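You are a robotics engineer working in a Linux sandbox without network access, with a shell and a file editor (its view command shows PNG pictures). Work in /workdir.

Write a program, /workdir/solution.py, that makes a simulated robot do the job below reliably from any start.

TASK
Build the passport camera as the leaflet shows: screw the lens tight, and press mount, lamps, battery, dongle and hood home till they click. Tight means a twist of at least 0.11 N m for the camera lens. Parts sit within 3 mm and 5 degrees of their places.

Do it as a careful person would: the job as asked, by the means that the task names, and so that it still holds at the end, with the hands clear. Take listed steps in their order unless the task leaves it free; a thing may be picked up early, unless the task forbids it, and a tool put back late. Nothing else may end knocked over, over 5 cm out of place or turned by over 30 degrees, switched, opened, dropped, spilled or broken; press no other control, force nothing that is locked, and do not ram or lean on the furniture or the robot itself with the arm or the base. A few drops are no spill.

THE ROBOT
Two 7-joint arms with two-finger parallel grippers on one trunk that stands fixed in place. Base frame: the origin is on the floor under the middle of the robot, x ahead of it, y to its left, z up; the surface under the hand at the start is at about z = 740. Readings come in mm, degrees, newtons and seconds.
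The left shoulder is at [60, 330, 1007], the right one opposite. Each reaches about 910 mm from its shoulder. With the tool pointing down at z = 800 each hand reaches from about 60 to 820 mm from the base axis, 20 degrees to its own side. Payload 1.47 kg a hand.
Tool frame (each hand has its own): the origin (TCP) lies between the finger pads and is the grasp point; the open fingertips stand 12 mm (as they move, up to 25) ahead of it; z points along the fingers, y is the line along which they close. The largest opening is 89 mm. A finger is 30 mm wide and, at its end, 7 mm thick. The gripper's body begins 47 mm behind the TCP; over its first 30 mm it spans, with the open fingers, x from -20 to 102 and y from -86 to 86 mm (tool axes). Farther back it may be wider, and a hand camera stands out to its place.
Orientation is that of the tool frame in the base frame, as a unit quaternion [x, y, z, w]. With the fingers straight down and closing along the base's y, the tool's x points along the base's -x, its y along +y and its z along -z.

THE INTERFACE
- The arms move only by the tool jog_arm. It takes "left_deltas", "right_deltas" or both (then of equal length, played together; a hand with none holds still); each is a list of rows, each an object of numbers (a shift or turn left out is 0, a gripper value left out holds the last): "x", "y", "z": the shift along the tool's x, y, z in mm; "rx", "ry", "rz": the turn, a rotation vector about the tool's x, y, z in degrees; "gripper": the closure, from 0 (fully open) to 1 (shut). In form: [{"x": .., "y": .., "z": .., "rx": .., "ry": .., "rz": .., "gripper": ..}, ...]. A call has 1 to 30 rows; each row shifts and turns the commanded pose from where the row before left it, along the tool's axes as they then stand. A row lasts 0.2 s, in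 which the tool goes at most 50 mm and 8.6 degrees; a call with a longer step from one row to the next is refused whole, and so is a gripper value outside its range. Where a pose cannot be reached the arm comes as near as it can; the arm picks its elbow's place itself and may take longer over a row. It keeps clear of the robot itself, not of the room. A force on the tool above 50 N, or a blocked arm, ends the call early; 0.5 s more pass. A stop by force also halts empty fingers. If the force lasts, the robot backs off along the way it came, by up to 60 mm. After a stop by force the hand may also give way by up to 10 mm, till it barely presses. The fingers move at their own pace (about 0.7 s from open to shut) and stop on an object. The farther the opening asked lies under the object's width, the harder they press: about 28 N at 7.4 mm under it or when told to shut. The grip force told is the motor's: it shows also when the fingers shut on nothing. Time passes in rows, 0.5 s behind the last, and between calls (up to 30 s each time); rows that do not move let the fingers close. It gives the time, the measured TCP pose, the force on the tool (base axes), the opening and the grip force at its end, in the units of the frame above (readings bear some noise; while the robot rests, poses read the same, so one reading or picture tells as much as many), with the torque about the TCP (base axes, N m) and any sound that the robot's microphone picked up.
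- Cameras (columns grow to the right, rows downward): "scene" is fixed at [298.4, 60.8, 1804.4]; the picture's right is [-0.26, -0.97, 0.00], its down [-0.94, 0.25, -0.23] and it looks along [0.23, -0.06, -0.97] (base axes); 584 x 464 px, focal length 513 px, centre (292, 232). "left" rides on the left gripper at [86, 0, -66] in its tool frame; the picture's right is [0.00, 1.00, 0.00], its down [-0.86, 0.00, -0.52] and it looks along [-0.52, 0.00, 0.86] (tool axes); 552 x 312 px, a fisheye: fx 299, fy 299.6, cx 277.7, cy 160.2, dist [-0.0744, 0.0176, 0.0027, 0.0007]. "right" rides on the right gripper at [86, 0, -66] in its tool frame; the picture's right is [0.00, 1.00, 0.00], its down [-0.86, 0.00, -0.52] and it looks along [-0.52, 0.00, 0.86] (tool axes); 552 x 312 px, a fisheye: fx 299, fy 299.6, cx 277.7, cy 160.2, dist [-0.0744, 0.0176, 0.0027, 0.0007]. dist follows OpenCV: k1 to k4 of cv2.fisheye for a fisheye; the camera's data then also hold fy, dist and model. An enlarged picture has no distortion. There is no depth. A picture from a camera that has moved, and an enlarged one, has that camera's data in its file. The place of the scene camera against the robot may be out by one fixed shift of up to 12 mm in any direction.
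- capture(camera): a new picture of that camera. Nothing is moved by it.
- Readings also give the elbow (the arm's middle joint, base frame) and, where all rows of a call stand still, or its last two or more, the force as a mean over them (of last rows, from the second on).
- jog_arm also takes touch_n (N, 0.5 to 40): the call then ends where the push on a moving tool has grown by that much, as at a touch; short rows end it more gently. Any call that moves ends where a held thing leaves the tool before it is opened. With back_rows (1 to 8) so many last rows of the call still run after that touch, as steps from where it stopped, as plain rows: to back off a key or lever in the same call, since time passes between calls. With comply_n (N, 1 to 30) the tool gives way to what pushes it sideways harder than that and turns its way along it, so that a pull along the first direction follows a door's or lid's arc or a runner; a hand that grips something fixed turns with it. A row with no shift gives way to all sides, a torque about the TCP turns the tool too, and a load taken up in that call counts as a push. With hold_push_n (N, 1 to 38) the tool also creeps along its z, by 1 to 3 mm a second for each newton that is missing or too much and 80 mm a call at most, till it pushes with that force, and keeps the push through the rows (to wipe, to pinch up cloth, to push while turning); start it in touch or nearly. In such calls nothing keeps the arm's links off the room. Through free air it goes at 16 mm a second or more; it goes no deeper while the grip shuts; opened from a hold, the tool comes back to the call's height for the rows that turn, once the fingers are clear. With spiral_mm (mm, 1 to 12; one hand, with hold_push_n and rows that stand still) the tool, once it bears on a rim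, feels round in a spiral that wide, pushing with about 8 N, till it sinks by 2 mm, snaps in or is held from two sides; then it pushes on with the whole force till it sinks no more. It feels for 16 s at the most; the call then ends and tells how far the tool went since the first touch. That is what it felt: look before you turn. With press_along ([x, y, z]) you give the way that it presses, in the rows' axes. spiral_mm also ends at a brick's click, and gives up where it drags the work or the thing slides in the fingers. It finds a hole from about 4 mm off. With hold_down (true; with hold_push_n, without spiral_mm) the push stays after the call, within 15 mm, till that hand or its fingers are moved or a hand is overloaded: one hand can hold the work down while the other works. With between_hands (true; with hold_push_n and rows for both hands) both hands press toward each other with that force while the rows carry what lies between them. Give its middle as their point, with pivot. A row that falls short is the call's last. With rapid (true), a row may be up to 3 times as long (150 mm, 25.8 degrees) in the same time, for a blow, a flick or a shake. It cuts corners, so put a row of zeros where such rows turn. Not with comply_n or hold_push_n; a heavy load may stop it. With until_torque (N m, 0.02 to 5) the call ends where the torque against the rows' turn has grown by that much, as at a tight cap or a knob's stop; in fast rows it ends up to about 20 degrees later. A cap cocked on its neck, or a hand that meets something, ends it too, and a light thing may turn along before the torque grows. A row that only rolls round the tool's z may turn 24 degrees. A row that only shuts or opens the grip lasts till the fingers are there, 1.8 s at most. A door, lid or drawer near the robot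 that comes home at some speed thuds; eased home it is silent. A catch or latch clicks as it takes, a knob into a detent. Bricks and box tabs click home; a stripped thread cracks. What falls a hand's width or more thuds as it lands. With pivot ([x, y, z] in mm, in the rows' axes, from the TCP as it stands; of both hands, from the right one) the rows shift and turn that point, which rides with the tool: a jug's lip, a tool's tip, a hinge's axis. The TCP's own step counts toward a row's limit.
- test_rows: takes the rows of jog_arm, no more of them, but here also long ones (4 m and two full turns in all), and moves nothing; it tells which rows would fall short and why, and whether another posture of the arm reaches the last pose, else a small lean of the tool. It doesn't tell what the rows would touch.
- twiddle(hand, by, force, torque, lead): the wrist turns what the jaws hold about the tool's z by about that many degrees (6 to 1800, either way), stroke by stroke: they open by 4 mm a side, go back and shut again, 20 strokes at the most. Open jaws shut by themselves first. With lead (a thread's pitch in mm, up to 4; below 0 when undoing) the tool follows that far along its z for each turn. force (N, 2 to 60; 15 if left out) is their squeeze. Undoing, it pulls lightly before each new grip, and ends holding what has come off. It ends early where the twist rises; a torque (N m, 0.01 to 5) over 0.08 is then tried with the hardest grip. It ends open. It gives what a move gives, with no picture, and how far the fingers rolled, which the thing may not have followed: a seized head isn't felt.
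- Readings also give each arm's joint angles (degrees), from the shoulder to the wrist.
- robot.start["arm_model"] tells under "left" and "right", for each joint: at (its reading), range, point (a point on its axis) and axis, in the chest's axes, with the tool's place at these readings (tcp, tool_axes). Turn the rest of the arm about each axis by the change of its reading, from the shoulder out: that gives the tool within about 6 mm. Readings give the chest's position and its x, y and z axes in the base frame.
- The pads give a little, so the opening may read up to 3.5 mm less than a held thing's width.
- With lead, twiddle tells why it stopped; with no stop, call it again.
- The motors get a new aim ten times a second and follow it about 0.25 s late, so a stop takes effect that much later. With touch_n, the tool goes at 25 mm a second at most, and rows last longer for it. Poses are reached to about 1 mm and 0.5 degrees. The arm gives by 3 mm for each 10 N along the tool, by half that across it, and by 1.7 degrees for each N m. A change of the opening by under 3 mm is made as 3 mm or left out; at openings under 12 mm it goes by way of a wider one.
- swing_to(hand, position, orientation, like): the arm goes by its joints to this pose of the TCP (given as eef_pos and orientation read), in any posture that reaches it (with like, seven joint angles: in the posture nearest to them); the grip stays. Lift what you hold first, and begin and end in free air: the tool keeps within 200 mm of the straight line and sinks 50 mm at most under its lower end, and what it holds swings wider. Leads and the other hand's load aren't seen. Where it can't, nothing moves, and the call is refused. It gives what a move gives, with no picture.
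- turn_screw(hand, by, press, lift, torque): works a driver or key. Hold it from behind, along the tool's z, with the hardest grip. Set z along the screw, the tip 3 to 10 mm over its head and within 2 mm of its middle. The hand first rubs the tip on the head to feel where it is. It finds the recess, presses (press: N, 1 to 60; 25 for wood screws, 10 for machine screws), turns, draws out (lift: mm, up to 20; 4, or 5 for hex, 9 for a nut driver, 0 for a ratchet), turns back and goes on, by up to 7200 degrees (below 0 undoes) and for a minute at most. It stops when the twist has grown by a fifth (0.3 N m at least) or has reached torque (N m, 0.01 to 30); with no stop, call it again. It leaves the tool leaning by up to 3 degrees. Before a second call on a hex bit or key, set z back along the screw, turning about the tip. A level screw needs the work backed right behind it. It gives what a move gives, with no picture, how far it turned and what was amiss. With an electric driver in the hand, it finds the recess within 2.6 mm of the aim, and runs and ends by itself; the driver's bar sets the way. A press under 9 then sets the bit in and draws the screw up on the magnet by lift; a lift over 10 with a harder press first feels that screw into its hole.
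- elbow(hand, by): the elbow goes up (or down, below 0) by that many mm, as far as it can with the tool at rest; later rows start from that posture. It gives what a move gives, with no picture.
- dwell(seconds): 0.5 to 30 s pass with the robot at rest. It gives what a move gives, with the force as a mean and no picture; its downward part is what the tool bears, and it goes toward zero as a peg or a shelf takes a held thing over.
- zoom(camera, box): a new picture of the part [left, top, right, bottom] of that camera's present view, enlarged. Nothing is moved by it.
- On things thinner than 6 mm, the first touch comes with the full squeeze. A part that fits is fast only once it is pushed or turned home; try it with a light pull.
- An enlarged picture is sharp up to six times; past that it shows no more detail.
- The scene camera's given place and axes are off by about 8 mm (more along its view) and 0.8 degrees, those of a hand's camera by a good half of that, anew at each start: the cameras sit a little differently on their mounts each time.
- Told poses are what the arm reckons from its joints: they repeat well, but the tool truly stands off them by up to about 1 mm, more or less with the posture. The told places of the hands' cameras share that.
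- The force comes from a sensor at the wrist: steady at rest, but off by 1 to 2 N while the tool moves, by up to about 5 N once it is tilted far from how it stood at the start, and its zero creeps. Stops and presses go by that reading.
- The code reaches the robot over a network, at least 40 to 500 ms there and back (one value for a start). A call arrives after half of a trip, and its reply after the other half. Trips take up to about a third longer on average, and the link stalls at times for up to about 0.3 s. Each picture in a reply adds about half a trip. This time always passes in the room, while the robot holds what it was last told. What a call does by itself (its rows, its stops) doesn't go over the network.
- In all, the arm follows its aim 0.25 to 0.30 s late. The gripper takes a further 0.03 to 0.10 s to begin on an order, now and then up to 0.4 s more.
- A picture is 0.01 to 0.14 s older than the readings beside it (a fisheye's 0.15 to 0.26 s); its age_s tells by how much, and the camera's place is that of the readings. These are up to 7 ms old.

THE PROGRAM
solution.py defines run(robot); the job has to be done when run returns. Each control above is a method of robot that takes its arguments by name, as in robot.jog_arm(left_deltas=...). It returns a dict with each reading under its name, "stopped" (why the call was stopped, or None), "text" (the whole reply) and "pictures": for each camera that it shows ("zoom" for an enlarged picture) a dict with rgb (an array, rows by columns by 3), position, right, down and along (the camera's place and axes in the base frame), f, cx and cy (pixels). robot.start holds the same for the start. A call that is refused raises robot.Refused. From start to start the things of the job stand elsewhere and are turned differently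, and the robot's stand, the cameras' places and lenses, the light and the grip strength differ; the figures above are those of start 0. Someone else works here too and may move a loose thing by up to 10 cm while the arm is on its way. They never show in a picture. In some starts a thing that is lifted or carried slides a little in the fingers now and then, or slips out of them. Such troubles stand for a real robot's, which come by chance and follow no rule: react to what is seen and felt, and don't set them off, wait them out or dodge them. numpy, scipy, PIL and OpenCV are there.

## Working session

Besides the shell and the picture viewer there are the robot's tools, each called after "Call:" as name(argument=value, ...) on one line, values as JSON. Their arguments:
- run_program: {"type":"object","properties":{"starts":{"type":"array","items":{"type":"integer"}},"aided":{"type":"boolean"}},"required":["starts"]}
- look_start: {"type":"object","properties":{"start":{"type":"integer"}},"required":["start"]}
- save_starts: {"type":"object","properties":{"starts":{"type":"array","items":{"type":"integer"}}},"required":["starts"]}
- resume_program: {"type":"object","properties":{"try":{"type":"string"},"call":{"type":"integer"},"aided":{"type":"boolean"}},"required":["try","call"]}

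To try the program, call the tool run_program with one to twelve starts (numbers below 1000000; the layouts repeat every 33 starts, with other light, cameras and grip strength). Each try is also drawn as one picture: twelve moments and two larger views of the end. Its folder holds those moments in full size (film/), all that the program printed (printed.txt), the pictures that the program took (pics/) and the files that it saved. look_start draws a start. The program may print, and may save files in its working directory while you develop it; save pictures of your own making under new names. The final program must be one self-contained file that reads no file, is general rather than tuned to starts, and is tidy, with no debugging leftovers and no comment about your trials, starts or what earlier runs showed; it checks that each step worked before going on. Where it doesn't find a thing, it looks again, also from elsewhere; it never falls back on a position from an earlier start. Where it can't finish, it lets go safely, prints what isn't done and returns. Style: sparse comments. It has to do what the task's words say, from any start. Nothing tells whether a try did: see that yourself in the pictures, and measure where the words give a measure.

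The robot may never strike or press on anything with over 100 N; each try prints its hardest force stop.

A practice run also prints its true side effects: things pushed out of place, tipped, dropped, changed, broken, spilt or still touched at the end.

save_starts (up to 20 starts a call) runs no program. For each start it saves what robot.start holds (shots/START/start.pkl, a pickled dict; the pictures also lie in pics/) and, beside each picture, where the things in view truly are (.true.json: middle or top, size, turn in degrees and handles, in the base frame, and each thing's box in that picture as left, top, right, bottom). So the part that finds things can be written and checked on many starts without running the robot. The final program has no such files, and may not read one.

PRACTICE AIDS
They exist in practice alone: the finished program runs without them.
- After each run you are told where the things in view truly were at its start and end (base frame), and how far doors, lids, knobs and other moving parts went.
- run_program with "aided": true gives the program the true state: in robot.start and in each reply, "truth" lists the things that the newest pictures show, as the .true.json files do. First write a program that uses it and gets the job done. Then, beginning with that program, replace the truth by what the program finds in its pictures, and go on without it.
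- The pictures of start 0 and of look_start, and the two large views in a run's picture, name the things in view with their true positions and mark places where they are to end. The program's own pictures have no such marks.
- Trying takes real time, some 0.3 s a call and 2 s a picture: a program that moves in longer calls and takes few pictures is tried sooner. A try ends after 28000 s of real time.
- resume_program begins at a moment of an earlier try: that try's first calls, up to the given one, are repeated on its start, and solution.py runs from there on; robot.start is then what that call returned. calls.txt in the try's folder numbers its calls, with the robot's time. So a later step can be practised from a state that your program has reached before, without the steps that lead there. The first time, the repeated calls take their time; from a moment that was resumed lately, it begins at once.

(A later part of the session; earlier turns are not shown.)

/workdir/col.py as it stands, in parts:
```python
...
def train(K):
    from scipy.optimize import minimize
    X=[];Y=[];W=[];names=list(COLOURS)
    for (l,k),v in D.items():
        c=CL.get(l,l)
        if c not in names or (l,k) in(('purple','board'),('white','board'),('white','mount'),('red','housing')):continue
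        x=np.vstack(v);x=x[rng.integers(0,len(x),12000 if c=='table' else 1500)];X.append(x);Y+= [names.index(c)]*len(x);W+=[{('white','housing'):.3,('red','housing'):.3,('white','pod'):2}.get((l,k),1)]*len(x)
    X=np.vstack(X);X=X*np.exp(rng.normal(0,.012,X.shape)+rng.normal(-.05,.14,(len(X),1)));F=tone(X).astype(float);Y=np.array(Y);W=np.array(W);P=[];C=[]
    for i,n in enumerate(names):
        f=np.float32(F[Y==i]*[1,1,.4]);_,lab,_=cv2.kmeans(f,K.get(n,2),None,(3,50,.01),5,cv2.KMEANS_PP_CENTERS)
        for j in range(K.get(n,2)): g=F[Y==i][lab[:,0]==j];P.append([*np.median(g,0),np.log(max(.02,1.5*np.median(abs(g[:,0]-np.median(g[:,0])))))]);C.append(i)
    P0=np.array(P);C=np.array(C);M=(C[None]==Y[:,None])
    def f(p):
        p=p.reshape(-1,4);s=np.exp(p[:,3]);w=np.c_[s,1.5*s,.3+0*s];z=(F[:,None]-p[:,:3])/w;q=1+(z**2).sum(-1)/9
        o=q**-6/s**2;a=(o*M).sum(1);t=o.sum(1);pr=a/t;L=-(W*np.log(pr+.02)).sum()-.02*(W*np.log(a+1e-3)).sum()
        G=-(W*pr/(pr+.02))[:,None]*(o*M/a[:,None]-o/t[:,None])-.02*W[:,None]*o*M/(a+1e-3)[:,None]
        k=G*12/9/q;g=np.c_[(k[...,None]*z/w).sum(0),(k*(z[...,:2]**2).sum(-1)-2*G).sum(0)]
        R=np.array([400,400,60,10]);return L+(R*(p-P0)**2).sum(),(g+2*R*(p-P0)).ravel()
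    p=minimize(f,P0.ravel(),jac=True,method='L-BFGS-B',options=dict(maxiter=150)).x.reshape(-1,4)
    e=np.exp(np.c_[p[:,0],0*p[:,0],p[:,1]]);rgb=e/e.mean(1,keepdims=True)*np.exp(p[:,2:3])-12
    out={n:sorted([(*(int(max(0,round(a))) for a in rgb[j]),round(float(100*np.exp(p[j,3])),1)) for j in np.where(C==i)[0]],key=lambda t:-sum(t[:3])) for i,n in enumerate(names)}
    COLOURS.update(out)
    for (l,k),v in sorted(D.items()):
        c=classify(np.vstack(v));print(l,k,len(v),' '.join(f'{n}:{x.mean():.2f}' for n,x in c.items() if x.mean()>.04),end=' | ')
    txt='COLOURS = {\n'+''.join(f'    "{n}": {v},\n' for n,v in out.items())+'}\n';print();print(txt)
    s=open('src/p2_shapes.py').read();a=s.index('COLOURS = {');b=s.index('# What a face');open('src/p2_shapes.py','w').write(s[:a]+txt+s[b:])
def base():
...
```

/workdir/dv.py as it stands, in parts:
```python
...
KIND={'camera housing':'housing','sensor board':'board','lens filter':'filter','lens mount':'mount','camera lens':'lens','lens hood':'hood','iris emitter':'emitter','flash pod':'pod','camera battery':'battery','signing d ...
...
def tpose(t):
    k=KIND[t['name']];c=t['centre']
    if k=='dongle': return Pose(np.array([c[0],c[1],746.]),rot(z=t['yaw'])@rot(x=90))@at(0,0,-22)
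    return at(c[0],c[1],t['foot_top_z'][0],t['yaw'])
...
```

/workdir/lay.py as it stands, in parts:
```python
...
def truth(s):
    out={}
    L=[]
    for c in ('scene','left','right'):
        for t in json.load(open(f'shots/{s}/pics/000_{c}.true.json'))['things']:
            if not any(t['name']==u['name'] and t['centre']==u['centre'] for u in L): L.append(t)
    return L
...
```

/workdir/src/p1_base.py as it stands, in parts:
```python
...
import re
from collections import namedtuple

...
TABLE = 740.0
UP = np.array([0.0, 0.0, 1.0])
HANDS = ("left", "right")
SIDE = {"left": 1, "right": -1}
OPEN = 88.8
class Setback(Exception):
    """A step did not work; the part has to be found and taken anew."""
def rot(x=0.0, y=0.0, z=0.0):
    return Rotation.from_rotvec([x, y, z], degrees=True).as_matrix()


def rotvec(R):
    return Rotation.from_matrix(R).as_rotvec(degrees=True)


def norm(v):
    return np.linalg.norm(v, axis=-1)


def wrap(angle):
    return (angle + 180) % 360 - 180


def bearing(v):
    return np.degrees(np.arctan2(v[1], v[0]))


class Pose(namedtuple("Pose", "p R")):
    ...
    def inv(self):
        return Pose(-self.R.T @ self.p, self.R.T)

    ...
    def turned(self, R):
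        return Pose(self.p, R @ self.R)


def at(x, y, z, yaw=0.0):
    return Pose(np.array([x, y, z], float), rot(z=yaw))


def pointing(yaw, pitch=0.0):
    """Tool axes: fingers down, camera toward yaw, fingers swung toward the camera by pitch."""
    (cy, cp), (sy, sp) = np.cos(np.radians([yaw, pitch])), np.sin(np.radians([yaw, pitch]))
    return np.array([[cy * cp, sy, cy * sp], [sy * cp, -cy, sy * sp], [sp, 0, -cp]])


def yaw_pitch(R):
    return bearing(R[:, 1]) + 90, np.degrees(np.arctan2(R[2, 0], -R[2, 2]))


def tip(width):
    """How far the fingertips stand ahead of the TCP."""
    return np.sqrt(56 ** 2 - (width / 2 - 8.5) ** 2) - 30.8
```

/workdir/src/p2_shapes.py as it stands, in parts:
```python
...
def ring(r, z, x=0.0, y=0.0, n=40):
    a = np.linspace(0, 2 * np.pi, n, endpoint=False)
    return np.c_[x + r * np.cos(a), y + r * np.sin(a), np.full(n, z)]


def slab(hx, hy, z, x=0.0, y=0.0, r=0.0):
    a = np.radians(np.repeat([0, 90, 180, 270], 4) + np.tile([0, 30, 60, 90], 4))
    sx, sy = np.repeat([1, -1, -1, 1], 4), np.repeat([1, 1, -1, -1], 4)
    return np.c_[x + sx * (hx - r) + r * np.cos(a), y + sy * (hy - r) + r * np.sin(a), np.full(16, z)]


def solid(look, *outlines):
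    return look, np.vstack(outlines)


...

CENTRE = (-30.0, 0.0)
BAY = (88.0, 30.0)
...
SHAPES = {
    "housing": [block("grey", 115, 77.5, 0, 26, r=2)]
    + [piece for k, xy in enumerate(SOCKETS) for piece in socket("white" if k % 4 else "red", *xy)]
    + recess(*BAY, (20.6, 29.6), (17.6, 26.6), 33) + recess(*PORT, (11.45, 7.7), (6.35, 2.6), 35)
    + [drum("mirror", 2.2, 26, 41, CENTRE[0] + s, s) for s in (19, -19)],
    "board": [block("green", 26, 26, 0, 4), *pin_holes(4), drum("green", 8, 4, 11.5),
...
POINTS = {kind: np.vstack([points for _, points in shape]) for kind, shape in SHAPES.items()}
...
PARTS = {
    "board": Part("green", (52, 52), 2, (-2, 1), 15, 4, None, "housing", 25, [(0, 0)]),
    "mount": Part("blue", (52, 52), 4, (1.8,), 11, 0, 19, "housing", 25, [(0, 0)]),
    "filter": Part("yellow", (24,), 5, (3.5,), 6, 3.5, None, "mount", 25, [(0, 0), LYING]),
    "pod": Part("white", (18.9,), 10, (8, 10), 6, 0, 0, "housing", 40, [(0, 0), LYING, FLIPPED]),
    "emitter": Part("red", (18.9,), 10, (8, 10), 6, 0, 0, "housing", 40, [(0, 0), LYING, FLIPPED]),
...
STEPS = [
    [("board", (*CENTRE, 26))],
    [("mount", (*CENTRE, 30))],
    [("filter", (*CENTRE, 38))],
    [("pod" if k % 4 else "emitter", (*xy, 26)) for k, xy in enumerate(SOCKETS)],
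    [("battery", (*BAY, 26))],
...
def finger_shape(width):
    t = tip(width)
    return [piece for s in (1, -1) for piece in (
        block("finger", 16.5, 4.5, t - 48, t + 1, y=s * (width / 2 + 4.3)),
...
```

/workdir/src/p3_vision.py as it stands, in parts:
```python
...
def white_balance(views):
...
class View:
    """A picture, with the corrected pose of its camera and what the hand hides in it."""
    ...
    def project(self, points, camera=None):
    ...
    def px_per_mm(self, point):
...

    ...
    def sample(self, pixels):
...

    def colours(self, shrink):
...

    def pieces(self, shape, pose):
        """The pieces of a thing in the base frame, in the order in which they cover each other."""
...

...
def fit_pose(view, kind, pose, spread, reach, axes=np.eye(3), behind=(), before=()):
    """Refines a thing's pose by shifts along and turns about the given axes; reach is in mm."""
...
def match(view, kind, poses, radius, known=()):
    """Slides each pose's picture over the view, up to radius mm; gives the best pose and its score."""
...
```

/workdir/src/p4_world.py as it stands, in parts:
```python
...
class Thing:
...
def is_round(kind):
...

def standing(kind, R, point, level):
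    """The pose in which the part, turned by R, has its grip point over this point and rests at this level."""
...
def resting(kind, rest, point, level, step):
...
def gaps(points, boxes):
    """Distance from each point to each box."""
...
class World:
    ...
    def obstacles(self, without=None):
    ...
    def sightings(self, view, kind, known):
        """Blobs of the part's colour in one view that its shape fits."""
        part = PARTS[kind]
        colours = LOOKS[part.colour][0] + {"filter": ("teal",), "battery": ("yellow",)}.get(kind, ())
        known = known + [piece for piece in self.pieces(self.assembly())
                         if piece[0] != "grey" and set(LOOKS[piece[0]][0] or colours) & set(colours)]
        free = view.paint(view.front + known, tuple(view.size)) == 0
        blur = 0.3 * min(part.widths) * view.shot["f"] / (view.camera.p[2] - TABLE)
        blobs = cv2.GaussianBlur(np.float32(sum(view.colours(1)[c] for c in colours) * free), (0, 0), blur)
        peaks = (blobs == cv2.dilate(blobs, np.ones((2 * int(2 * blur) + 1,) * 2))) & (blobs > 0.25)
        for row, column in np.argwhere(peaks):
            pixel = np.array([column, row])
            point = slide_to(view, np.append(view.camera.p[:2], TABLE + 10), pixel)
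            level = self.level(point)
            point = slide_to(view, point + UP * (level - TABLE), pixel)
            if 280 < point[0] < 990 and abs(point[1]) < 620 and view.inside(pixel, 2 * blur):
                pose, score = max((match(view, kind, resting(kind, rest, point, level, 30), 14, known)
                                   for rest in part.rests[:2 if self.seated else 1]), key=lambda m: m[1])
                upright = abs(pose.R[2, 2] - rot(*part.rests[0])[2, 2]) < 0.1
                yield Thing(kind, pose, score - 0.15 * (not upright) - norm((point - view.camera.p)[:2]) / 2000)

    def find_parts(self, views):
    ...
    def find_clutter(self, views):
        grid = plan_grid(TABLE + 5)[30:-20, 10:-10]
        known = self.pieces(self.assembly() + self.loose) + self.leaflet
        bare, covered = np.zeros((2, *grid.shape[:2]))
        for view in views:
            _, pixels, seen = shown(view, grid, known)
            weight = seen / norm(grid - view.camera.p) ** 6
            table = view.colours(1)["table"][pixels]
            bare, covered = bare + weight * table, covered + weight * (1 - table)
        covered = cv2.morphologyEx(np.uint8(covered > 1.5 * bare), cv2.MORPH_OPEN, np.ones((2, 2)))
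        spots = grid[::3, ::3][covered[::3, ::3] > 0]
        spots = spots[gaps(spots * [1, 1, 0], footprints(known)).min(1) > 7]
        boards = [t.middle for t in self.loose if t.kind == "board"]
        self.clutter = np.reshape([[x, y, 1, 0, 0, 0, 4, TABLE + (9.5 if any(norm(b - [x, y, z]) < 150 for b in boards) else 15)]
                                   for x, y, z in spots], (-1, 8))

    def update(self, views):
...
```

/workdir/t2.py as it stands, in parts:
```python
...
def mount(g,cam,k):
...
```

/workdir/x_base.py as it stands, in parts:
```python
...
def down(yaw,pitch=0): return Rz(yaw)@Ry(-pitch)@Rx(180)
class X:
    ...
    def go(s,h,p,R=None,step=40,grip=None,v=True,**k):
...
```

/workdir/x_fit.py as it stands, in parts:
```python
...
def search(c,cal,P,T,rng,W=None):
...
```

View /workdir/v/a.png

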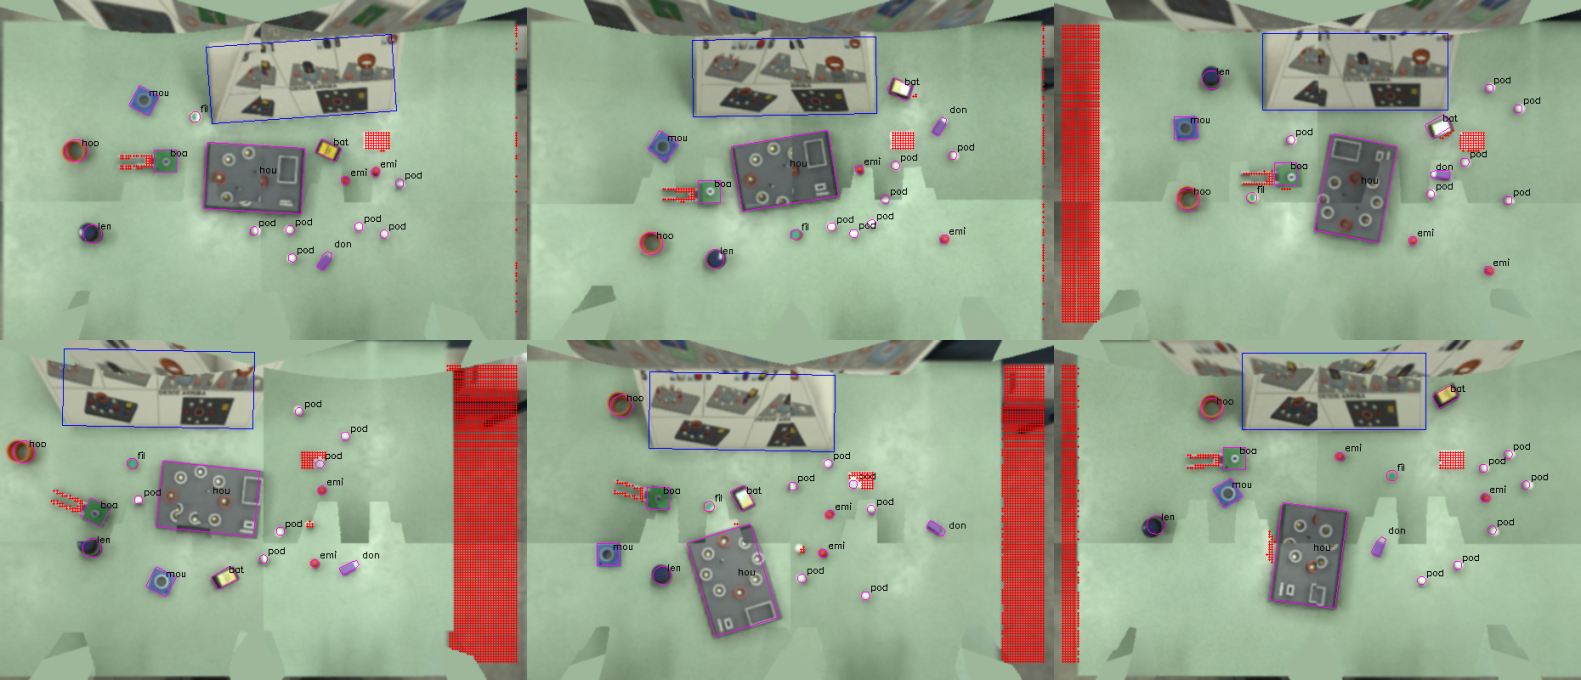

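```bash
cd /workdir && python - <<'E'
s=open('src/p4_world.py').read()
s=s.replace('''        blobs = cv2.GaussianBlur(np.float32(sum(view.colours(1)[c] for c in colours) * free), (0, 0), blur)
''','''        evidence = np.float32(sum(view.colours(1)[c] for c in colours) * free)
        _, patches, extents, _ = cv2.connectedComponentsWithStats(np.uint8(evidence > 0.5))
        blobs = cv2.GaussianBlur(evidence, (0, 0), blur)
''')
s=s.replace('''            level = self.level(point)
            point = slide''','''            level = self.level(point) + RAILS * (kind == "board")
            point = slide''')
s=s.replace('''                yield Thing(kind, pose, score - 0.15 * (not upright) - norm((point - view.camera.p)[:2]) / 2000)
''','''                patch = patches[row, column]
                sprawling = patch and extents[patch, 2:4].max() > 2.2 * max(part.widths) * view.px_per_mm(point) * (1 + (kind == "dongle"))
                aside = norm((point - view.camera.p)[:2]) / 2000
                yield Thing(kind, pose, score - 0.15 * (not upright) - 0.5 * sprawling - aside)
''').replace("(9.5 if any","(RAILS - 0.5 if any")
open('src/p4_world.py','w').write(s)
s=open('src/p2_shapes.py').read()
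s=s.replace('CENTRE = (-30.0, 0.0)','RAILS = 10.0\nCENTRE = (-30.0, 0.0)')
open('src/p2_shapes.py','w').write(s)
E
cat > src/p5_plan.py <<'E'


# ---------------------------------------------------------------- planning

PITCHES = (0, 7, -7, 14, -14, 22, -22, 30, -30, 38, -38, 45, -45, 52, -52)
LOOK_RISE = 50.0
Plan = namedtuple("Plan", "cost arm grip width opening goal")


@lru_cache(None)
def hand_points(opening):
    """Points on the hand, each with the room that it needs."""
    t, h = tip(opening), opening / 2
    points = [(x, h + y, t - z, 0) for x in (-15, -7.5, 0, 7.5, 15) for y in (0, 7) for z in (0, 8)]
    points += [(x, h + y, t - z, 0.5) for x, y in ((15, 7), (-15, 7), (8, 14), (-8, 14)) for z in (10, 20, 32)]
    points += [(x, y, z, 5) for x in (-20, 20) for y, z in
               ((h + 20, t - 45), (h / 2 + 42, -38), (h * 0.7 + 56, -48), (h * 0.7 + 56, -68))]
    points += [(x, y, z, 8) for x, z in ((26, -47), (-26, -47), (38, -100), (-38, -100), (38, -150), (-38, -150))
               for y in (0, 26, 52)]
    points += [(x, y, z, 9) for x, z in ((-58, -88), (-58, -130), (75, -66), (88, -66), (102, -68), (112, -85), (112, -105))
               for y in (0, 16)]
    points += [(x, y, z, 10) for r, depth in ((55, -195), (100, -250)) for x, y, z in ring(r, depth, n=12) if y > -1]
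    return np.unique(np.vstack([points, np.multiply(points, [1, -1, 1, 1])]), axis=0)


def room(pose, points, boxes):
    """The room left between these points of the tool and the table, and each of the boxes near them."""
    placed = pose(points[:, :3])
    return np.append((gaps(placed, boxes) - points[:, 3:]).min(0), (placed[:, 2] - points[:, 3]).min() - TABLE)


def near(boxes, point, distance=170):
    """The boxes that a hand at this point could meet."""
    return boxes[gaps(np.array([[*point[:2], 0]]), boxes)[0] < np.where(boxes[:, 7] < TABLE + 16, 0.5, 1) * distance]


def spare_reach(arm, pose):
    wrist = pose.p - 246.8 * pose.R[:, 2] - arm.shoulder
    along = wrist @ pose.R[:, 2]
    return 649 - np.hypot(along, np.sqrt(max(wrist @ wrist - along ** 2, 0)) - 76)


def twist(arm, pose):
    """How far the last joint stands from its middle, roughly."""
    return wrap(yaw_pitch(pose.R)[0] - bearing(pose.p - arm.shoulder))


def strain(arm, pose, opening, boxes, rise):
    """How awkward a pose is; infinite where the hand cannot take it or rise from it."""
    pitch, turn = abs(yaw_pitch(pose.R)[1]), abs(twist(arm, pose))
    spare = min(spare_reach(arm, pose), spare_reach(arm, pose.moved(rise * UP)))
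    if spare < 5 or turn > 140 - 0.7 * pitch:
        return np.inf
    left = room(pose, hand_points(round(opening)), boxes)
    if left.min() < 0.3:
        return np.inf
    crowding = min(np.exp(-left / 3).sum(), 1.5 * np.exp(-left.min() / 3))
    return (turn / 110) ** 2 + 4 * np.exp((5 - spare) / 12) + 2 * crowding + pitch / 30


def tool_over(point, yaw, pitch, width, corner=35):
    """The pose with the fingertips' lowest edge at the height of this point, the pads about it."""
    R = pointing(yaw, pitch)
    anchor = R @ [-15 * np.clip(pitch / corner, -1, 1), 0, tip(width)]
    lowest = R @ [-15 * np.sign(pitch), 0, tip(width)]
    return Pose(point - [anchor[0], anchor[1], lowest[2]], R)


def grips(thing):
    """The ways to take a thing: pose of the tool, width, and a cost."""
    part, R = PARTS[thing.kind], thing.pose.R
    upright = abs(R[2, 2]) > 0.9
    if is_round(thing.kind):
        sides = [(yaw, part.widths[0]) for yaw in (range(0, 180, 15) if upright else [bearing(R[:, 2])])]
    else:
        sides = [(bearing(R[:, i]) + 90, part.widths[i]) for i in (0, 1) if abs(R[2, i]) < 0.5]
    lows = part.lows if R[2, 2] > 0.9 else [max(1.5, thing.middle[2] - thing.bottom - 10)]
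    for (yaw, width), flip, pitch, (rank, low) in product(sides, (0, 180), PITCHES, enumerate(lows)):
        if abs(pitch) <= (part.lean + 20 if thing.kind == "board" else 60):
            point = np.append(thing.middle[:2], thing.bottom + low)
            yield tool_over(point, yaw + flip, pitch, width), width, rank + width / 25


def openings(width):
    return min(width + 14, OPEN), min(width + 7, OPEN)


def reachable_grips(arms, thing, world):
    boxes = near(world.obstacles(thing), thing.middle)
    for arm, (grip, width, cost) in product(arms, list(grips(thing))):
        for rank, opening in enumerate(openings(width)):
            extra = strain(arm, grip, opening, boxes, LOOK_RISE)
            if extra < np.inf and room(grip, hand_points(round(width)), boxes).min() > 0:
                yield Plan(cost + rank + extra + arm.reluctance(grip), arm, grip, width, opening, None)
                break


def carried(plan, thing):
    """The turns that the held thing can take with the fingers' faces upright: tool pitch and thing's axes at yaw 0."""
    pitch = yaw_pitch(plan.grip.R)[1]
    for change in (0, 90, -90):
        if abs(pitch + change) < 59:
            yield pitch + change, pointing(0, pitch + change) @ plan.grip.R.T @ thing.pose.R


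def cheapest(options):
    return min(options, key=lambda plan: plan.cost, default=None)


def plan_seating(arms, thing, seat, world):
    """The best way to take the thing straight to its seat, or None."""
    part = PARTS[thing.kind]
    boxes = near(world.obstacles(thing), seat.p)
    known, best = {}, None
    for plan in sorted(reachable_grips(arms, thing, world), key=lambda plan: plan.cost):
        if best and plan.cost > best.cost:
            break
        hold = plan.grip.inv() @ thing.pose
        for pitch, R in carried(plan, thing):
            if R[2, 2] < 0.98 or abs(pitch) > (part.lean if plan.grip.R[2, 0] * pitch >= 0 else 59) + 0.1:
                continue
            fitting = bearing(seat.R[:, 0]) - bearing(R[:, 0])
            for yaw in range(0, 360, 15) if is_round(thing.kind) else (fitting, fitting + 180):
                goal = Pose(seat.p, rot(z=yaw) @ R)
                tool = (goal @ hold.inv()).moved(part.drop * UP)
                key = (plan.arm.hand, round(yaw), round(pitch), round(tool.p[2]), plan.width)
                if key not in known:
                    known[key] = strain(plan.arm, tool, openings(plan.width)[1], boxes, part.rim + 14)
                cost = plan.cost + known[key] + abs(twist(plan.arm, tool) - twist(plan.arm, plan.grip)) / 200
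                if cost < (best.cost if best else np.inf):
                    best = plan._replace(cost=cost, goal=goal)
    return best


def free_spots(world, thing, towards, count=5):
    """Bare places on the table, well apart, near this point."""
    spots = np.mgrid[380:680:20, -400:401:20, TABLE:TABLE + 1].reshape(3, -1).T
    gap = gaps(spots, world.obstacles(thing)).min(1)
    cost = norm(spots - towards) / 100 + np.maximum(110 - gap, 0) / 12 + 100 * (gap < 45)
    chosen = []
    for spot in spots[np.argsort(cost)]:
        if all(norm(spot - other) > 90 for other in chosen):
            chosen.append(spot)
            if len(chosen) == count:
                break
    return chosen


def settings_down(plan, thing, spot, boxes):
    """The ways to set the gripped thing down on a spot, resting on a face, each with a cost."""
    hold = plan.grip.inv() @ thing.pose
    for pitch, R in carried(plan, thing):
        for yaw in range(0, 360, 30):
            goal = standing(thing.kind, rot(z=yaw) @ R, spot, TABLE)
            tool = (goal @ hold.inv()).moved((PARTS[thing.kind].drop * (thing.kind == "board") + 0.5) * UP)
            cost = strain(plan.arm, tool, plan.width + 14, boxes, 30)
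            if cost < np.inf and not (thing.kind == "dongle" and abs(R[2, 2]) > 0.5):
                yield plan._replace(cost=plan.cost + cost + abs(twist(plan.arm, tool) - twist(plan.arm, plan.grip)) / 200, goal=goal)


def plan_relay(arms, takers, thing, seat, world):
    """The best way to set the thing down where it can be taken anew for its seat, or None."""
    starts = sorted(reachable_grips(takers, thing, world), key=lambda plan: plan.cost)
    kinds = {}
    for plan in starts:
        kinds.setdefault((plan.arm.hand, round(yaw_pitch(plan.grip.R)[1])), plan)
    others, best = copy(world), None
    for spot in free_spots(world, thing, np.array([520, (thing.middle[1] + 2 * seat.p[1]) / 3, TABLE])):
        boxes, outcomes = near(world.obstacles(thing), spot), {}
        for plan in kinds.values():
            for option in settings_down(plan, thing, spot, boxes):
                axes = option.goal.R[:, 2] if is_round(thing.kind) else option.goal.R[:, ::2].ravel()
                outcomes.setdefault(tuple(np.rint(axes * 1.4).astype(int)), []).append(option)
        for option in map(cheapest, outcomes.values()):
            moved = Thing(thing.kind, option.goal)
            others.loose = [t for t in world.loose if t is not thing]
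            onward = plan_seating(arms, moved, seat, others)
            righted = moved.pose.R[2, 2] > thing.pose.R[2, 2] + 0.5
            cost = option.cost + (onward.cost if onward else 30 if righted else np.inf)
            if cost < (best.cost if best else np.inf):
                best = option._replace(cost=cost)
    return best


def plan_touch(arms, point, width, world, without=None):
    """The best arm and pose to bring the fingertips to this point."""
    boxes = near(world.obstacles(without), point)
    options = [Plan(strain(arm, pose.moved(2 * UP), width, boxes, 25) + arm.reluctance(pose), arm, pose, width, width, None)
               for yaw, pitch in product(range(0, 360, 15), PITCHES[:11])
               for pose in [tool_over(point, yaw, pitch, width, 2)] for arm in arms]
    return cheapest(plan for plan in options if plan.cost < np.inf)


def sweep(arm, a, b, step=36.0, turn=7.0):
    """Poses from a to b, eased at both ends, turning the way that the last joint allows."""
    (yaw, pitch), (end_yaw, end_pitch) = yaw_pitch(a.R), yaw_pitch(b.R)
    swing = twist(arm, b) - twist(arm, a) + wrap(bearing(b.p - arm.shoulder) - bearing(a.p - arm.shoulder))
    rest, end_rest = rotvec(pointing(yaw, pitch).T @ a.R), rotvec(pointing(end_yaw, end_pitch).T @ b.R)
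    length = max(norm(b.p - a.p) / step, (np.hypot(swing, end_pitch - pitch) + norm(end_rest - rest)) / turn)
    if length < 0.002:
        return []
    weights = np.r_[0.35, 0.7, np.ones(int(np.ceil(max(length - 2.1, 0)))), 0.7, 0.35] if length > 0.7 else np.ones(1)
    return [Pose(a.p + s * (b.p - a.p), pointing(yaw + s * swing, pitch + s * (end_pitch - pitch))
                 @ rot(*rest + s * (end_rest - rest))) for s in np.cumsum(weights) / weights.sum()]


def route(arm, start, goal, points, boxes):
    """Corners of a way from start to goal: up, across clear of everything, and down."""
    def raised(pose, z):
        while z > pose.p[2] and spare_reach(arm, pose.moved((z - pose.p[2]) * UP)) < 3:
            z -= 5
        return pose.moved(max(z - pose.p[2], 0) * UP)

    def drawn_in(pose, z, pull):
        return Pose(np.array([min(pose.p[0], max(pose.p[0] - pull, 400)), pose.p[1], z]), pose.R)

    boxes = boxes[(boxes[:, 7] > TABLE + 16)]
    floor = np.array([[600, 0, 1, 0, 900, 900, 0, TABLE + 15]])
    boxes = np.vstack([boxes, floor])
    for rise, pull in sorted(product(range(0, 260, 12), (0, 50, 110, 200)), key=lambda o: o[0] + 0.45 * o[1]):
        z = max(start.p[2], goal.p[2]) + rise
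        corners = [raised(start, z), drawn_in(start, z, pull), drawn_in(goal, z, pull), raised(goal, z)]
        if all(spare_reach(arm, pose) > 2 and room(pose, points, boxes).min() > 8
               for a, b in zip(corners, corners[1:]) for pose in [a, *sweep(arm, a, b, 14, 7)]):
            return [*corners, goal]
    raise Setback("no clear way there")
E
cat > src/p6_arm.py <<'E'


# ---------------------------------------------------------------- one arm

POSTURE = [15.0, -50.0, 0.0, 130.0, 0.0, 60.0, 15.0]


class Arm:
    def __init__(self, robot, hand):
        self.robot, self.hand = robot, hand
        self.shoulder = np.array([60.0, 330.0 * SIDE[hand], 1007.0])
        self.mount = self.offset = self.wide = self.held = None
        self.gain = 1.0
        self.failed = []
        self.call("dwell", seconds=0.5)
        self.aim, self.readings = self.pose, 1

    def call(self, name, **arguments):
        try:
            reply = getattr(self.robot, name)(**arguments)
        except self.robot.Refused as refusal:
            raise Setback(f"{name} was refused: {refusal}") from None
        if f"{self.hand}_eef_pos" in reply:
            self.pose = Pose(np.array(reply[f"{self.hand}_eef_pos"], float),
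                             Rotation.from_quat(reply[f"{self.hand}_orientation"]).as_matrix())
            self.width = reply[f"{self.hand}_width"]
            self.joints = np.array(reply[f"{self.hand}_joint angles"])
        if self.held and "held thing left the tool" in (reply["stopped"] or ""):
            self.held, self.aim, self.readings = None, self.pose, 0
            raise Setback("the part slipped out of the fingers")
        return reply

    def reluctance(self, pose):
        """A cost for turning the hand far, and for poses like those that failed."""
        again = sum(norm(pose.p - other.p) < 25 and (pose.R * other.R).sum() > 2.85 for other in self.failed)
        return abs(twist(self, pose) - twist(self, self.aim)) / 250 + norm(pose.p - self.aim.p) / 500 + 3 * again

    def jog(self, rows, **options):
        return self.call("jog_arm", **{f"{self.hand}_deltas": rows}, **options)

    def follow(self, poses, opening=None, **options):
        """Runs through the poses; returns why it stopped early, if it did."""
        rows = []
        for a, b in zip([self.aim, *poses], poses):
            step = a.inv() @ b
            rows.append(dict(zip(("x", "y", "z", "rx", "ry", "rz"), map(float, [*step.p, *rotvec(step.R)]))))
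        rows.append({})
        if opening is not None:
            rows[0]["gripper"] = float(1 - opening / OPEN)
        for first in range(0, len(rows), 30):
            stopped = self.jog(rows[first:first + 30], **options)["stopped"]
            if stopped:
                self.aim, self.readings = self.pose, 0
                return stopped
        # The commanded pose is not told: it is reckoned from the rows and from the mean of the readings.
        self.readings += 1
        goal, share = [self.aim, *poses][-1], 1 / min(self.readings, 8)
        if norm(self.pose.p - goal.p) > 4:
            share, self.readings = 1, 0
        self.aim = goal.moved(share * (self.pose.p - goal.p)).turned(rot(*share * rotvec(self.pose.R @ goal.R.T)))
        return None

    def move(self, *corners, opening=None):
        for _ in range(3):
            poses = [pose for a, b in zip([self.aim, *corners], corners) for pose in sweep(self, a, b)]
            stopped = self.follow(poses, opening)
            goal, corners = corners[-1], corners[-1:]
            miss = norm(self.pose.p - goal.p) + 2 * norm(rotvec(self.pose.R @ goal.R.T))
            if stopped or miss > 25:
                break
            if miss < 3.5:
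                return
        self.failed.append(goal)
        raise Setback(f"the {self.hand} hand did not get there")

    def rise(self, height):
        while height > 10 and spare_reach(self, self.aim.moved(height * UP)) < 2:
            height -= 5
        self.follow(sweep(self, self.aim, self.aim.moved(height * UP), 20))

    def feel(self, goal, step, force=4.0):
        """Goes toward the goal in short rows; true if something was touched."""
        count = int(np.ceil(norm(goal.p - self.aim.p) / step)) or 1
        turn = rotvec(goal.R @ self.aim.R.T)
        poses = [self.aim.moved(s * (goal.p - self.aim.p)).turned(rot(*s * turn)) for s in np.arange(1, count + 1) / count]
        return self.follow(poses, touch_n=force) is not None

    def grip(self, opening):
        self.jog([{"gripper": float(1 - opening / OPEN)}])

    def release(self, opening):
        self.held = None
        self.grip(opening)

    def push(self, force, spiral=None):
        """Presses down, leaning toward the shoulder against the arm's give; true if something clicked."""
        outward = (self.pose.p - self.shoulder) * [1, 1, 0]
        way = self.aim.R.T @ (-UP - 0.25 * outward / norm(outward))
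        options = {"spiral_mm": spiral} if spiral else {}
        reply = self.jog([{}] * 5, hold_push_n=force, press_along=way.tolist(), **options)
        self.aim, self.readings = self.pose, 0
        return bool(re.search("heard:.*(snap|click)", reply["text"]))

    def swing(self, pose):
        self.call("swing_to", hand=self.hand, position=pose.p.tolist(),
                  orientation=Rotation.from_matrix(pose.R).as_quat().tolist(), like=POSTURE)
        self.aim, self.readings = pose, 8

    def look(self, point=None, radius=None):
        """A picture from the hand's camera, enlarged about a point if one is given."""
        if point is None:
            reply = self.call("capture", camera=self.hand)
        else:
            camera = self.pose @ self.mount @ (self.offset or at(0, 0, 0))
            half = min(self.wide.shot["f"] * radius / norm(point - camera.p), 155)
            middle = np.clip(self.wide.project(point, camera), 0.6 * half, self.wide.size - 0.6 * half)
            box = np.clip([middle - half, middle + half], 0, self.wide.size)
            reply = self.call("zoom", camera=self.hand, box=[int(v) for v in box.ravel()])
        view = View(next(iter(reply["pictures"].values())), self.offset, self.gain)
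        if self.mount is None:
            self.mount, self.wide = self.pose.inv() @ view.told, view
        view.tool = view.told @ self.mount.inv()
        view.front = [(look, view.tool(points)) for look, points in finger_shape(self.width)]
        return view

    def calibrate(self):
        self.call("dwell", seconds=1)
        self.mount = None
        self.look()
        views = [self.look(self.pose([0, 50 * s, 0]), 25) for s in (1, -1)]
        widths = [self.width] * 2
        self.grip(22)
        self.call("dwell", seconds=0.5)
        views.append(self.look(self.pose([0, 0, 8]), 30))
        self.offset, share = calibrate(views, widths + [self.width])
        self.grip(OPEN)
        return share > 0.4
E
cat > src/p7_task.py <<'E'


# ---------------------------------------------------------------- the job

class Job:
    def __init__(self, robot):
        self.arms = [Arm(robot, hand) for hand in HANDS]
        self.world = World()
        self.surveys = 0

    # ---- getting about

    def travel(self, arm, goal, opening=None):
        for other in self.arms:
            if other is not arm and other.aim.p[1] * SIDE[other.hand] < 200 + max(goal.p[1] * SIDE[other.hand], 60):
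                self.park(other)
        self.cross(arm, goal, opening)

    def cross(self, arm, goal, opening=None):
        points = hand_points(round(max(arm.width, opening or 0)))
        if arm.held:
            outline_points = arm.held.pose(POINTS[arm.held.kind][::3])
            points = np.vstack([points, np.c_[outline_points, np.zeros(len(outline_points))]])
        corners = route(arm, arm.aim, goal, points, self.world.obstacles())
        if opening is not None and norm(corners[0].p - arm.aim.p) > 3 and arm.aim.p[2] < TABLE + 100:
            arm.move(corners.pop(0))
        arm.move(*corners, opening=opening)

    def park(self, arm):
        side = SIDE[arm.hand]
        if arm.aim.p[1] * side < 520 or arm.aim.p[0] > 400:
            self.cross(arm, Pose(np.array([330, 530 * side, 960.0]), pointing(30 * side)))

    def prepare(self):
        for arm in sorted(self.arms, key=lambda arm: -arm.pose.p[1] * SIDE[arm.hand]):
            arm.swing(Pose(np.array([390, 230 * SIDE[arm.hand], 1080.0]), pointing(0, 31)))
        for arm in self.arms:
            for shift in ([0, 0, 0], [100, 0, 0], [0, 100 * SIDE[arm.hand], 0]):
                arm.move(arm.aim.moved(shift), opening=OPEN)
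                if arm.calibrate():
                    break

    def survey(self):
        """Looks over the whole table, from other places each time."""
        shift = np.array([(0, 0), (25, -70), (-25, 60), (10, -120)][self.surveys % 4])
        self.surveys += 1
        stations = np.array([(380, 230), (530, 290), (670, 230)]) + shift
        views = []
        for arm in self.arms:
            own = []
            for x, y in stations:
                pose = Pose(np.array([x, y * SIDE[arm.hand], 1080.0]), pointing(0, 31 if x < 600 else 36))
                if own or self.surveys == 1:
                    arm.move(pose)
                else:
                    self.travel(arm, pose, OPEN)
                    if np.abs(arm.joints[2::2]).max() > 50:
                        arm.swing(pose)
                own.append(arm.look())
            if self.surveys == 1:
                arm.gain = white_balance(own)
                for view in own:
                    view.rgb *= np.float32(arm.gain)
            views += own
        self.world.update(views)

    # ---- taking a part

    def choose(self, thing, place, takers):
        """A plan to seat the thing, or to set it down at a better spot first; and whether it seats."""
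        seat = self.world.housing @ at(*place)
        direct = plan_seating(takers, thing, seat, self.world)
        if direct is None or direct.cost > 13:
            relay = plan_relay(self.arms, takers, thing, seat, self.world)
            if relay and (direct is None or relay.cost + 1 < direct.cost):
                return relay, False
        if direct is None:
            raise Setback(f"no way to take the {thing.kind}")
        return direct, True

    def examine(self, arm, thing):
        """Finds from close by how the thing lies."""
        kind, part = thing.kind, PARTS[thing.kind]
        view = arm.look(thing.middle, 0.5 * np.ptp(POINTS[kind], axis=0).max() + 30)
        level = self.world.level(thing.middle)
        levels = [level + RAILS, level] if kind == "board" else [level]
        behind = self.world.pieces(self.world.assembly()) if level > TABLE else []
        options = []
        for rest in part.rests:
            for level in levels:
                pose, score = match(view, kind, resting(kind, rest, thing.middle, level, 8), 22)
                turning = 0 if is_round(kind) and abs(pose.R[2, 2]) > 0.9 else 4
                pose, share = fit_pose(view, kind, pose, [2, 2, 0.3, 0, 0, turning], 2.5, behind=behind, before=view.front)
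                options.append((share + min(score, 0.5), pose))
            if max(o[0] for o in options) > 1.05:
                break
        merit, pose = max(options, key=lambda o: o[0])
        if merit < 0.6:
            raise Setback(f"the {kind} is not where it was")
        if kind in ("board", "mount"):
            pose = by_pin_holes(view, kind, pose)
            pose, _ = fit_pose(view, kind, pose, [1, 1, 0.5, 0, 0, 1], 1, behind=behind, before=view.front)
        thing.pose = pose

    def take(self, thing, place):
        """Grips the thing; returns the plan and whether that leads to the seat."""
        plan, seats = self.choose(thing, place, self.arms)
        for _ in range(4):
            arm = plan.arm
            self.travel(arm, plan.grip.moved(LOOK_RISE * UP), plan.opening)
            self.examine(arm, thing)
            plan, seats = self.choose(thing, place, [arm])
            above = plan.grip.moved(LOOK_RISE * UP)
            if norm(above.p - arm.aim.p) < 14 and norm(rotvec(above.R @ arm.aim.R.T)) < 20:
                break
        self.cross(arm, above, plan.opening)
        if arm.feel(plan.grip, 4, 5):
            if arm.pose.p[2] > plan.grip.p[2] + 3:
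                arm.failed.append(plan.grip)
                raise Setback(f"the fingers met something over the {thing.kind}")
            arm.follow([arm.aim.moved(1.5 * UP)])
        arm.grip(0)
        if abs(arm.width - plan.width) > 3:
            arm.failed.append(plan.grip)
            arm.grip(plan.opening)
            raise Setback(f"the fingers missed the {thing.kind}")
        arm.held = Thing(thing.kind, centred(arm.pose.inv() @ thing.pose, thing.kind))
        self.world.loose.remove(thing)
        return plan, seats

    def set_down(self, arm, goal):
        """Lowers the held thing onto the table and lets go."""
        kind, hold = arm.held.kind, arm.held.pose
        tool = goal @ hold.inv()
        self.travel(arm, tool.moved(30 * UP))
        arm.feel(tool.moved(8 * UP), 4, 5) or arm.feel(tool.moved(-3 * UP), 1.5)
        thing = Thing(kind, goal)
        self.world.loose.append(thing)
        arm.release(min(arm.width + 14, OPEN))
        arm.rise(35)

    def put_aside(self, arm):
        thing = Thing(arm.held.kind, arm.aim @ arm.held.pose)
        plan = Plan(0, arm, arm.aim, arm.width, arm.width, None)
        options = [option._replace(cost=option.cost + rank / 2 + 20 * (1 - option.goal.R[2] @ thing.pose.R[2]) * (thing.kind != "dongle"))
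                   for rank, spot in enumerate(free_spots(self.world, None, thing.middle - [120, 0, 0]))
                   for option in settings_down(plan, thing, spot, near(self.world.obstacles(), spot))]
        if not options:
            raise Setback("no room to set the part down")
        self.set_down(arm, cheapest(options).goal)

    # ---- seating a part

    def sight(self, arm, place):
        """With the part over its seat: finds it in the fingers and gives the pose that it is to take."""
        world, kind = self.world, arm.held.kind
        part, seat = PARTS[kind], world.housing @ at(*place)
        view = arm.look(seat.p + (part.rim + 8) * UP, 62)
        assembly = world.assembly()
        held, share = fit_pose(view, kind, view.tool @ arm.held.pose, [2, 0.4, 1, 0.3, 2, 0.3], 4, view.tool.R,
                               behind=world.pieces(assembly) + view.front)
        hold = view.tool.inv() @ held
        if share < 0.4:
            raise Setback(f"the {kind} has shifted in the fingers")
        arm.held.pose = hold
        cover = view.front + Thing(kind, held).pieces()
        housing, share = fit_pose(view, "housing", world.housing, [3, 3, 0.7, 0, 0, 1], 4,
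                                  before=world.pieces(assembly[1:]) + cover)
        if share < 0.35:
            raise Setback("the housing is not where it was")
        world.housing = housing.moved((TABLE - housing.p[2]) * UP)
        seat = housing @ at(*place)
        for rank, thing in enumerate(assembly[1:], 1):
            if thing.kind == part.base:
                start = housing @ at(*world.seated[rank - 1][1])
                base, share = fit_pose(view, part.base, start, [1, 1, 0.2, 0, 0, 0.5], 1.5, behind=world.pieces(assembly[:rank]),
                                       before=world.pieces(assembly[rank + 1:]) + cover)
                if share > 0.4:
                    seat = seat.moved((base.p - start.p) * [1, 1, 0])
        if is_round(kind):
            return Pose(seat.p, rot(*np.degrees(np.cross(held.R[:, 2], UP))) @ held.R)
        return Pose(seat.p, seat.R if seat.R[:, 0] @ held.R[:, 0] > 0 else seat.R @ rot(z=180))

    def insert(self, arm, goal, place):
        """Brings the held part into its seat; returns whether it clicked."""
        kind = arm.held.kind
        part = PARTS[kind]
        for spiral in (3, 4, 6):
            self.travel(arm, (goal @ arm.held.pose.inv()).moved((part.rim + 11) * UP))
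            goal = self.sight(arm, place)
            home = goal @ arm.held.pose.inv()

            def height():
                return (arm.pose @ arm.held.pose).p[2] - goal.p[2]

            arm.move(home.moved((part.rim + 4) * UP))
            arm.feel(home.moved(-3 * UP), 1.5)
            clicked = arm.push(7)
            if kind == "lens":
                return self.screw(arm, goal)
            if not clicked and height() > part.rim - 1.7:
                clicked = arm.push(8 if part.press is None else 18, spiral)
            if clicked or height() < part.rim - 1.7:
                if part.press is not None and not clicked:
                    clicked = arm.push(20)
                return clicked
            arm.rise(10)
        raise Setback(f"the {kind} does not go into its seat")

    def screw(self, arm, goal):
        start, rolled = arm.pose.p[2], 0
        arm.held = None
        for _ in range(4):
            reply = arm.call("twiddle", hand=arm.hand, by=900, force=15, torque=0.17, lead=1.5)
            arm.aim, arm.readings = arm.pose, 0
            if "torque" in (reply["stopped"] or ""):
                return True
        return False

    def press(self, arm, kind, place):
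        """Presses a part home with the fingertips; returns whether it clicked and how far above home it stands."""
        part = PARTS[kind]
        top = self.world.housing([*place[:2], place[2] + POINTS[kind][:, 2].max()])
        width = part.press or 0
        plan = plan_touch([arm], top, width, self.world)
        if plan is None:
            raise Setback(f"no way to press the {kind}")
        self.travel(arm, plan.grip.moved((part.rim + 12) * UP), width)
        arm.feel(plan.grip.moved(-3 * UP), 1.5)
        clicked = any(arm.push(force) for force in ((8,) if part.press is None else (20, 30, 38, 38)))
        height = arm.pose.p[2] - plan.grip.p[2]
        arm.rise(25)
        return clicked, height

    def install(self, kind, place):
        world, part = self.world, PARTS[kind]
        for _ in range(4):
            things = [t for t in world.loose if t.kind == kind]
            if not things:
                raise Setback(f"no {kind} is in sight")
            thing = max(things, key=lambda t: t.middle[0] + 1000 * min(t.score, 0.3))
            plan, seats = self.take(thing, place)
            if seats:
                break
            self.set_down(plan.arm, plan.goal)
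        else:
            raise Setback(f"the {kind} cannot be brought to its seat")
        arm = plan.arm
        clicked = self.insert(arm, plan.goal, place)
        arm.release(max(openings(plan.width)[1], arm.width))
        world.seated.append((kind, place))
        arm.rise(POINTS[kind][:, 2].max() - part.lows[0] + 16)
        if not clicked and kind not in ("board", "lens"):
            clicked, height = self.press(arm, kind, place)
            if not clicked and height > 1.5:
                world.seated.remove((kind, place))
                raise Setback(f"the {kind} does not go home")

    def recover(self):
        for arm in self.arms:
            arm.rise(25)
            if arm.held:
                self.put_aside(arm)
        self.survey()

    def build(self):
        self.prepare()
        self.survey()
        for step in STEPS:
            for kind, place in sorted(step, key=lambda s: -self.world.housing(s[1])[0]):
                for attempt in range(6):
                    try:
                        if attempt:
                            self.recover()
                        self.install(kind, place)
                        break
                    except Setback as setback:
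                        print(f"{kind}: {setback}")
                else:
                    return


def run(robot):
    job = Job(robot)
    job.build()
    for arm in job.arms:
        job.park(arm)
E
cat >> src/p3_vision.py <<'E'


def by_pin_holes(view, kind, pose):
    """The square plate's pose, turned by a quarter if its holes lie on the other diagonal."""
    top = SHAPES[kind][0][1][:, 2].max()

    def contrast(plate):
        hole, face = (np.array([view.sample(view.project(plate(ring(r, top, s, s)))[None])[0] for s in (19, -19)])
                      for r in (2, 5))
        return norm(hole - np.median(face, 1, keepdims=True)).mean()

    return max((pose, pose @ at(0, 0, 0, 90)), key=contrast)
E
cat >> src/p4_world.py <<'E'


def centred(hold, kind):
    """A thing's pose in the tool once the fingers have squared it and brought it between them."""
    R, middle = hold.R, hold([0, 0, PARTS[kind].middle])
    axes = [R[:, 2]] if is_round(kind) else [axis for axis in R.T if abs(axis[1]) < 0.7]
    for axis in axes:
        flat = axis * [1, 0, 1]
        R = rot(*np.degrees(np.cross(axis, flat / norm(flat)))) @ R
    return Pose(middle * [1, 0, 1] - R[:, 2] * PARTS[kind].middle, R)
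E
sed -i 's/^from collections import namedtuple/from collections import namedtuple\nfrom copy import copy\nfrom functools import lru_cache\nfrom itertools import product/' src/p1_base.py
./build.sh; python t8.py | cut -c1-330
cat > t9.py <<'E'
from dv import *
import time,sys
class FA(Arm):
    def __init__(s,h): s.hand=h;s.shoulder=np.array([60.,330*SIDE[h],1007]);s.failed=[];s.aim=Pose(np.array([330,530*SIDE[h],960.]),pointing(30*SIDE[h]));s.held=None
def world(s):
    w=World();T=truth(s)
    for t in T:
        k=KIND[t['name']]
        if k=='housing':w.housing=tpose(t)
        else:w.loose.append(Thing(k,tpose(t)))
    c=w.housing(slab(115,77.5,0));f=at(max(c[:,0].max()+25,745),w.housing.p[1]-20,740)
    w.leaflet=[solid("mirror", f(slab(95 - z / 4, 218, z - 20, 95 + z / 4 - 10)),f(slab(95 - z / 4, 218, z, 95 + z / 4 - 10))) for z in range(20, 300, 20)]
    return w
for s in map(int,sys.argv[1:]):
    j=Job.__new__(Job);j.arms=[FA(h) for h in HANDS];j.world=w=world(s);o=[];t0=time.time()
    for step in STEPS:
        for kind,place in sorted(step,key=lambda s:-w.housing(s[1])[0]):
            th=[t for t in w.loose if t.kind==kind]
            if not th: w.seated.append((kind,place));continue
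            th=max(th,key=lambda t:t.middle[0]);txt=kind[:3]
            for _ in range(3):
                try: p,seats=j.choose(th,place,j.arms)
                except Setback as e: txt+=' FAIL';break
                hold=p.grip.inv()@th.pose;tool=p.goal@hold.inv();a=p.arm
                txt+=f" {a.hand[0]}{yaw_pitch(p.grip.R)[1]:.0f}"+(f">{yaw_pitch(tool.R)[1]:.0f}" if kind=='dongle' else '')+f":{p.cost:.0f}"
                try:
                    route(a,a.aim,p.grip.moved(50*UP),hand_points(round(p.opening)),w.obstacles())
                    pts=hold(POINTS[kind][::3]);route(a,p.grip,tool.moved((PARTS[kind].rim+11 if seats else 30)*UP),np.r_[hand_points(round(p.width)),np.c_[pts,0*pts[:,0]]],w.obstacles(th))
                except Setback: txt+='NOWAY'
                a.aim=tool.moved(40*UP);th.pose=p.goal
                if seats:break
            w.loose.remove(th);w.seated.append((kind,place));o.append(txt)
    print(s,round(time.time()-t0),'|'.join(o))
E
python t9.py 0 1 5 7 18
```

```text
0 2.3 H [0.5 0.9] -0.4 boa 1/0.70 fil 0/0.24 mou 1/0.51 len 1/0.22 hoo 1/0.74 emi 2/0.58 pod 3/0.67 pod 2/0.73 pod 2/0.79 emi 3/0.72 pod 1/0.71 pod 2/0.84 pod 2/0.81 bat 2/0.42 don 1/0.59 151 447.0
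1 2.2 H [ 0.3 -0.2] -0.5 boa 1/0.36 fil 2/0.41 mou 2/0.43 len 1/0.33 hoo 1/0.82 emi 1/0.62 pod 2/0.80 pod 3/0.61 pod 2/0.56 emi 3/0.57 pod 2/0.64 pod 2/0.60 pod 2/0.62 bat 2/0.41 don 1/0.66 171 435.0
2 2.2 H [-0.2  1.6] 0.1 boa 1/0.43 fil 1/0.05 mou 0/0.37 len 1/0.50 hoo 1/0.78 emi 1/0.64 pod 1/0.57 pod 1/0.89 pod 2/0.61 emi 2/0.72 pod 1/0.85 pod 2/0.77 pod 1/0.69 bat 7/0.23 don 4/0.51 1874 436.0
3 2.3 H [1.6 3.3] -0.0 boa 3/0.55 fil 3/0.55 mou 3/0.42 len 4/0.59 hoo 4/0.71 emi 1/0.65 pod 0/0.66 pod 2/0.78 pod 1/0.33 emi 1/0.68 pod 3/0.76 pod 1/0.52 pod 3/0.57 bat 3/0.48 don 1/0.78 3023 451.0
4 2.1 H [0.1 0.4] -0.0 boa 1/0.42 fil 1/0.26 mou 2/0.50 len 1/0.51 hoo 1/0.73 emi 2/0.63 pod 2/0.55 pod 2/0.79 pod 3/0.67 emi 1/0.65 pod 2/0.69 pod 2/0.55 pod 2/0.63 bat 1/0.48 don 1/0.61 2051 439.0
5 2.0 H [ 1.6 -0.5] -0.4 boa 2/0.49 fil 1/0.22 mou 2/0.63 len 1/0.54 hoo 1/0.70 emi 2/0.58 pod 1/0.48 pod 1/0.47 pod 1/0.76 emi 1/0.61 pod 1/0.67 pod 0/0.85 pod 0/0.61 bat 1/0.49 don 1/0.56 886 432.0
0 5 boa l0:4|mou l30:10 l0:3|fil FAIL|pod r14:4|pod l7:3|pod l7:3|emi r7:3|emi r0:3|pod r7:3|pod r0:3|pod r0:3|bat r0:4|don r-38>52:8|len l0:3|hoo l0:3
1 4 boa l0:4|mou l0:5|fil l0:3|pod r14:4|pod r7:3|pod r14:4|emi r0:3|emi r7:3|pod l7:3|pod l0:3|pod l0:3|bat FAIL|don r0>-0:12 l-38>52:8|len l0:3|hoo l0:3
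5 3 boa FAIL|mou l0:5|fil r22:6|emi FAIL|pod r7:4|pod r7:3|pod r0:3|pod r0:3|pod r0:3|pod r0:3|emi r0:3|bat r52:11 r0:3|don l52>-38:6|len l0:3|hoo FAIL
7 4 boa l7:5|mou l7:6|fil l7:4|pod l22:4|pod r30:5|pod r14:4|emi r22:5|emi r7:3|pod l7:3|pod r0:3|pod r7:3|bat r7:4|don r-38>52:7|len l0:8|hoo l7:4
18 4 boa l0:4|mou l0:4|fil l0:4|pod FAIL|pod r30:6|pod l30:5|emi r22:4|emi l0:3|pod r14:4|pod r22:5|pod l0:3|bat r22:5|don r-38>52:6|len l0:2|hoo l52:12 l0:2
```

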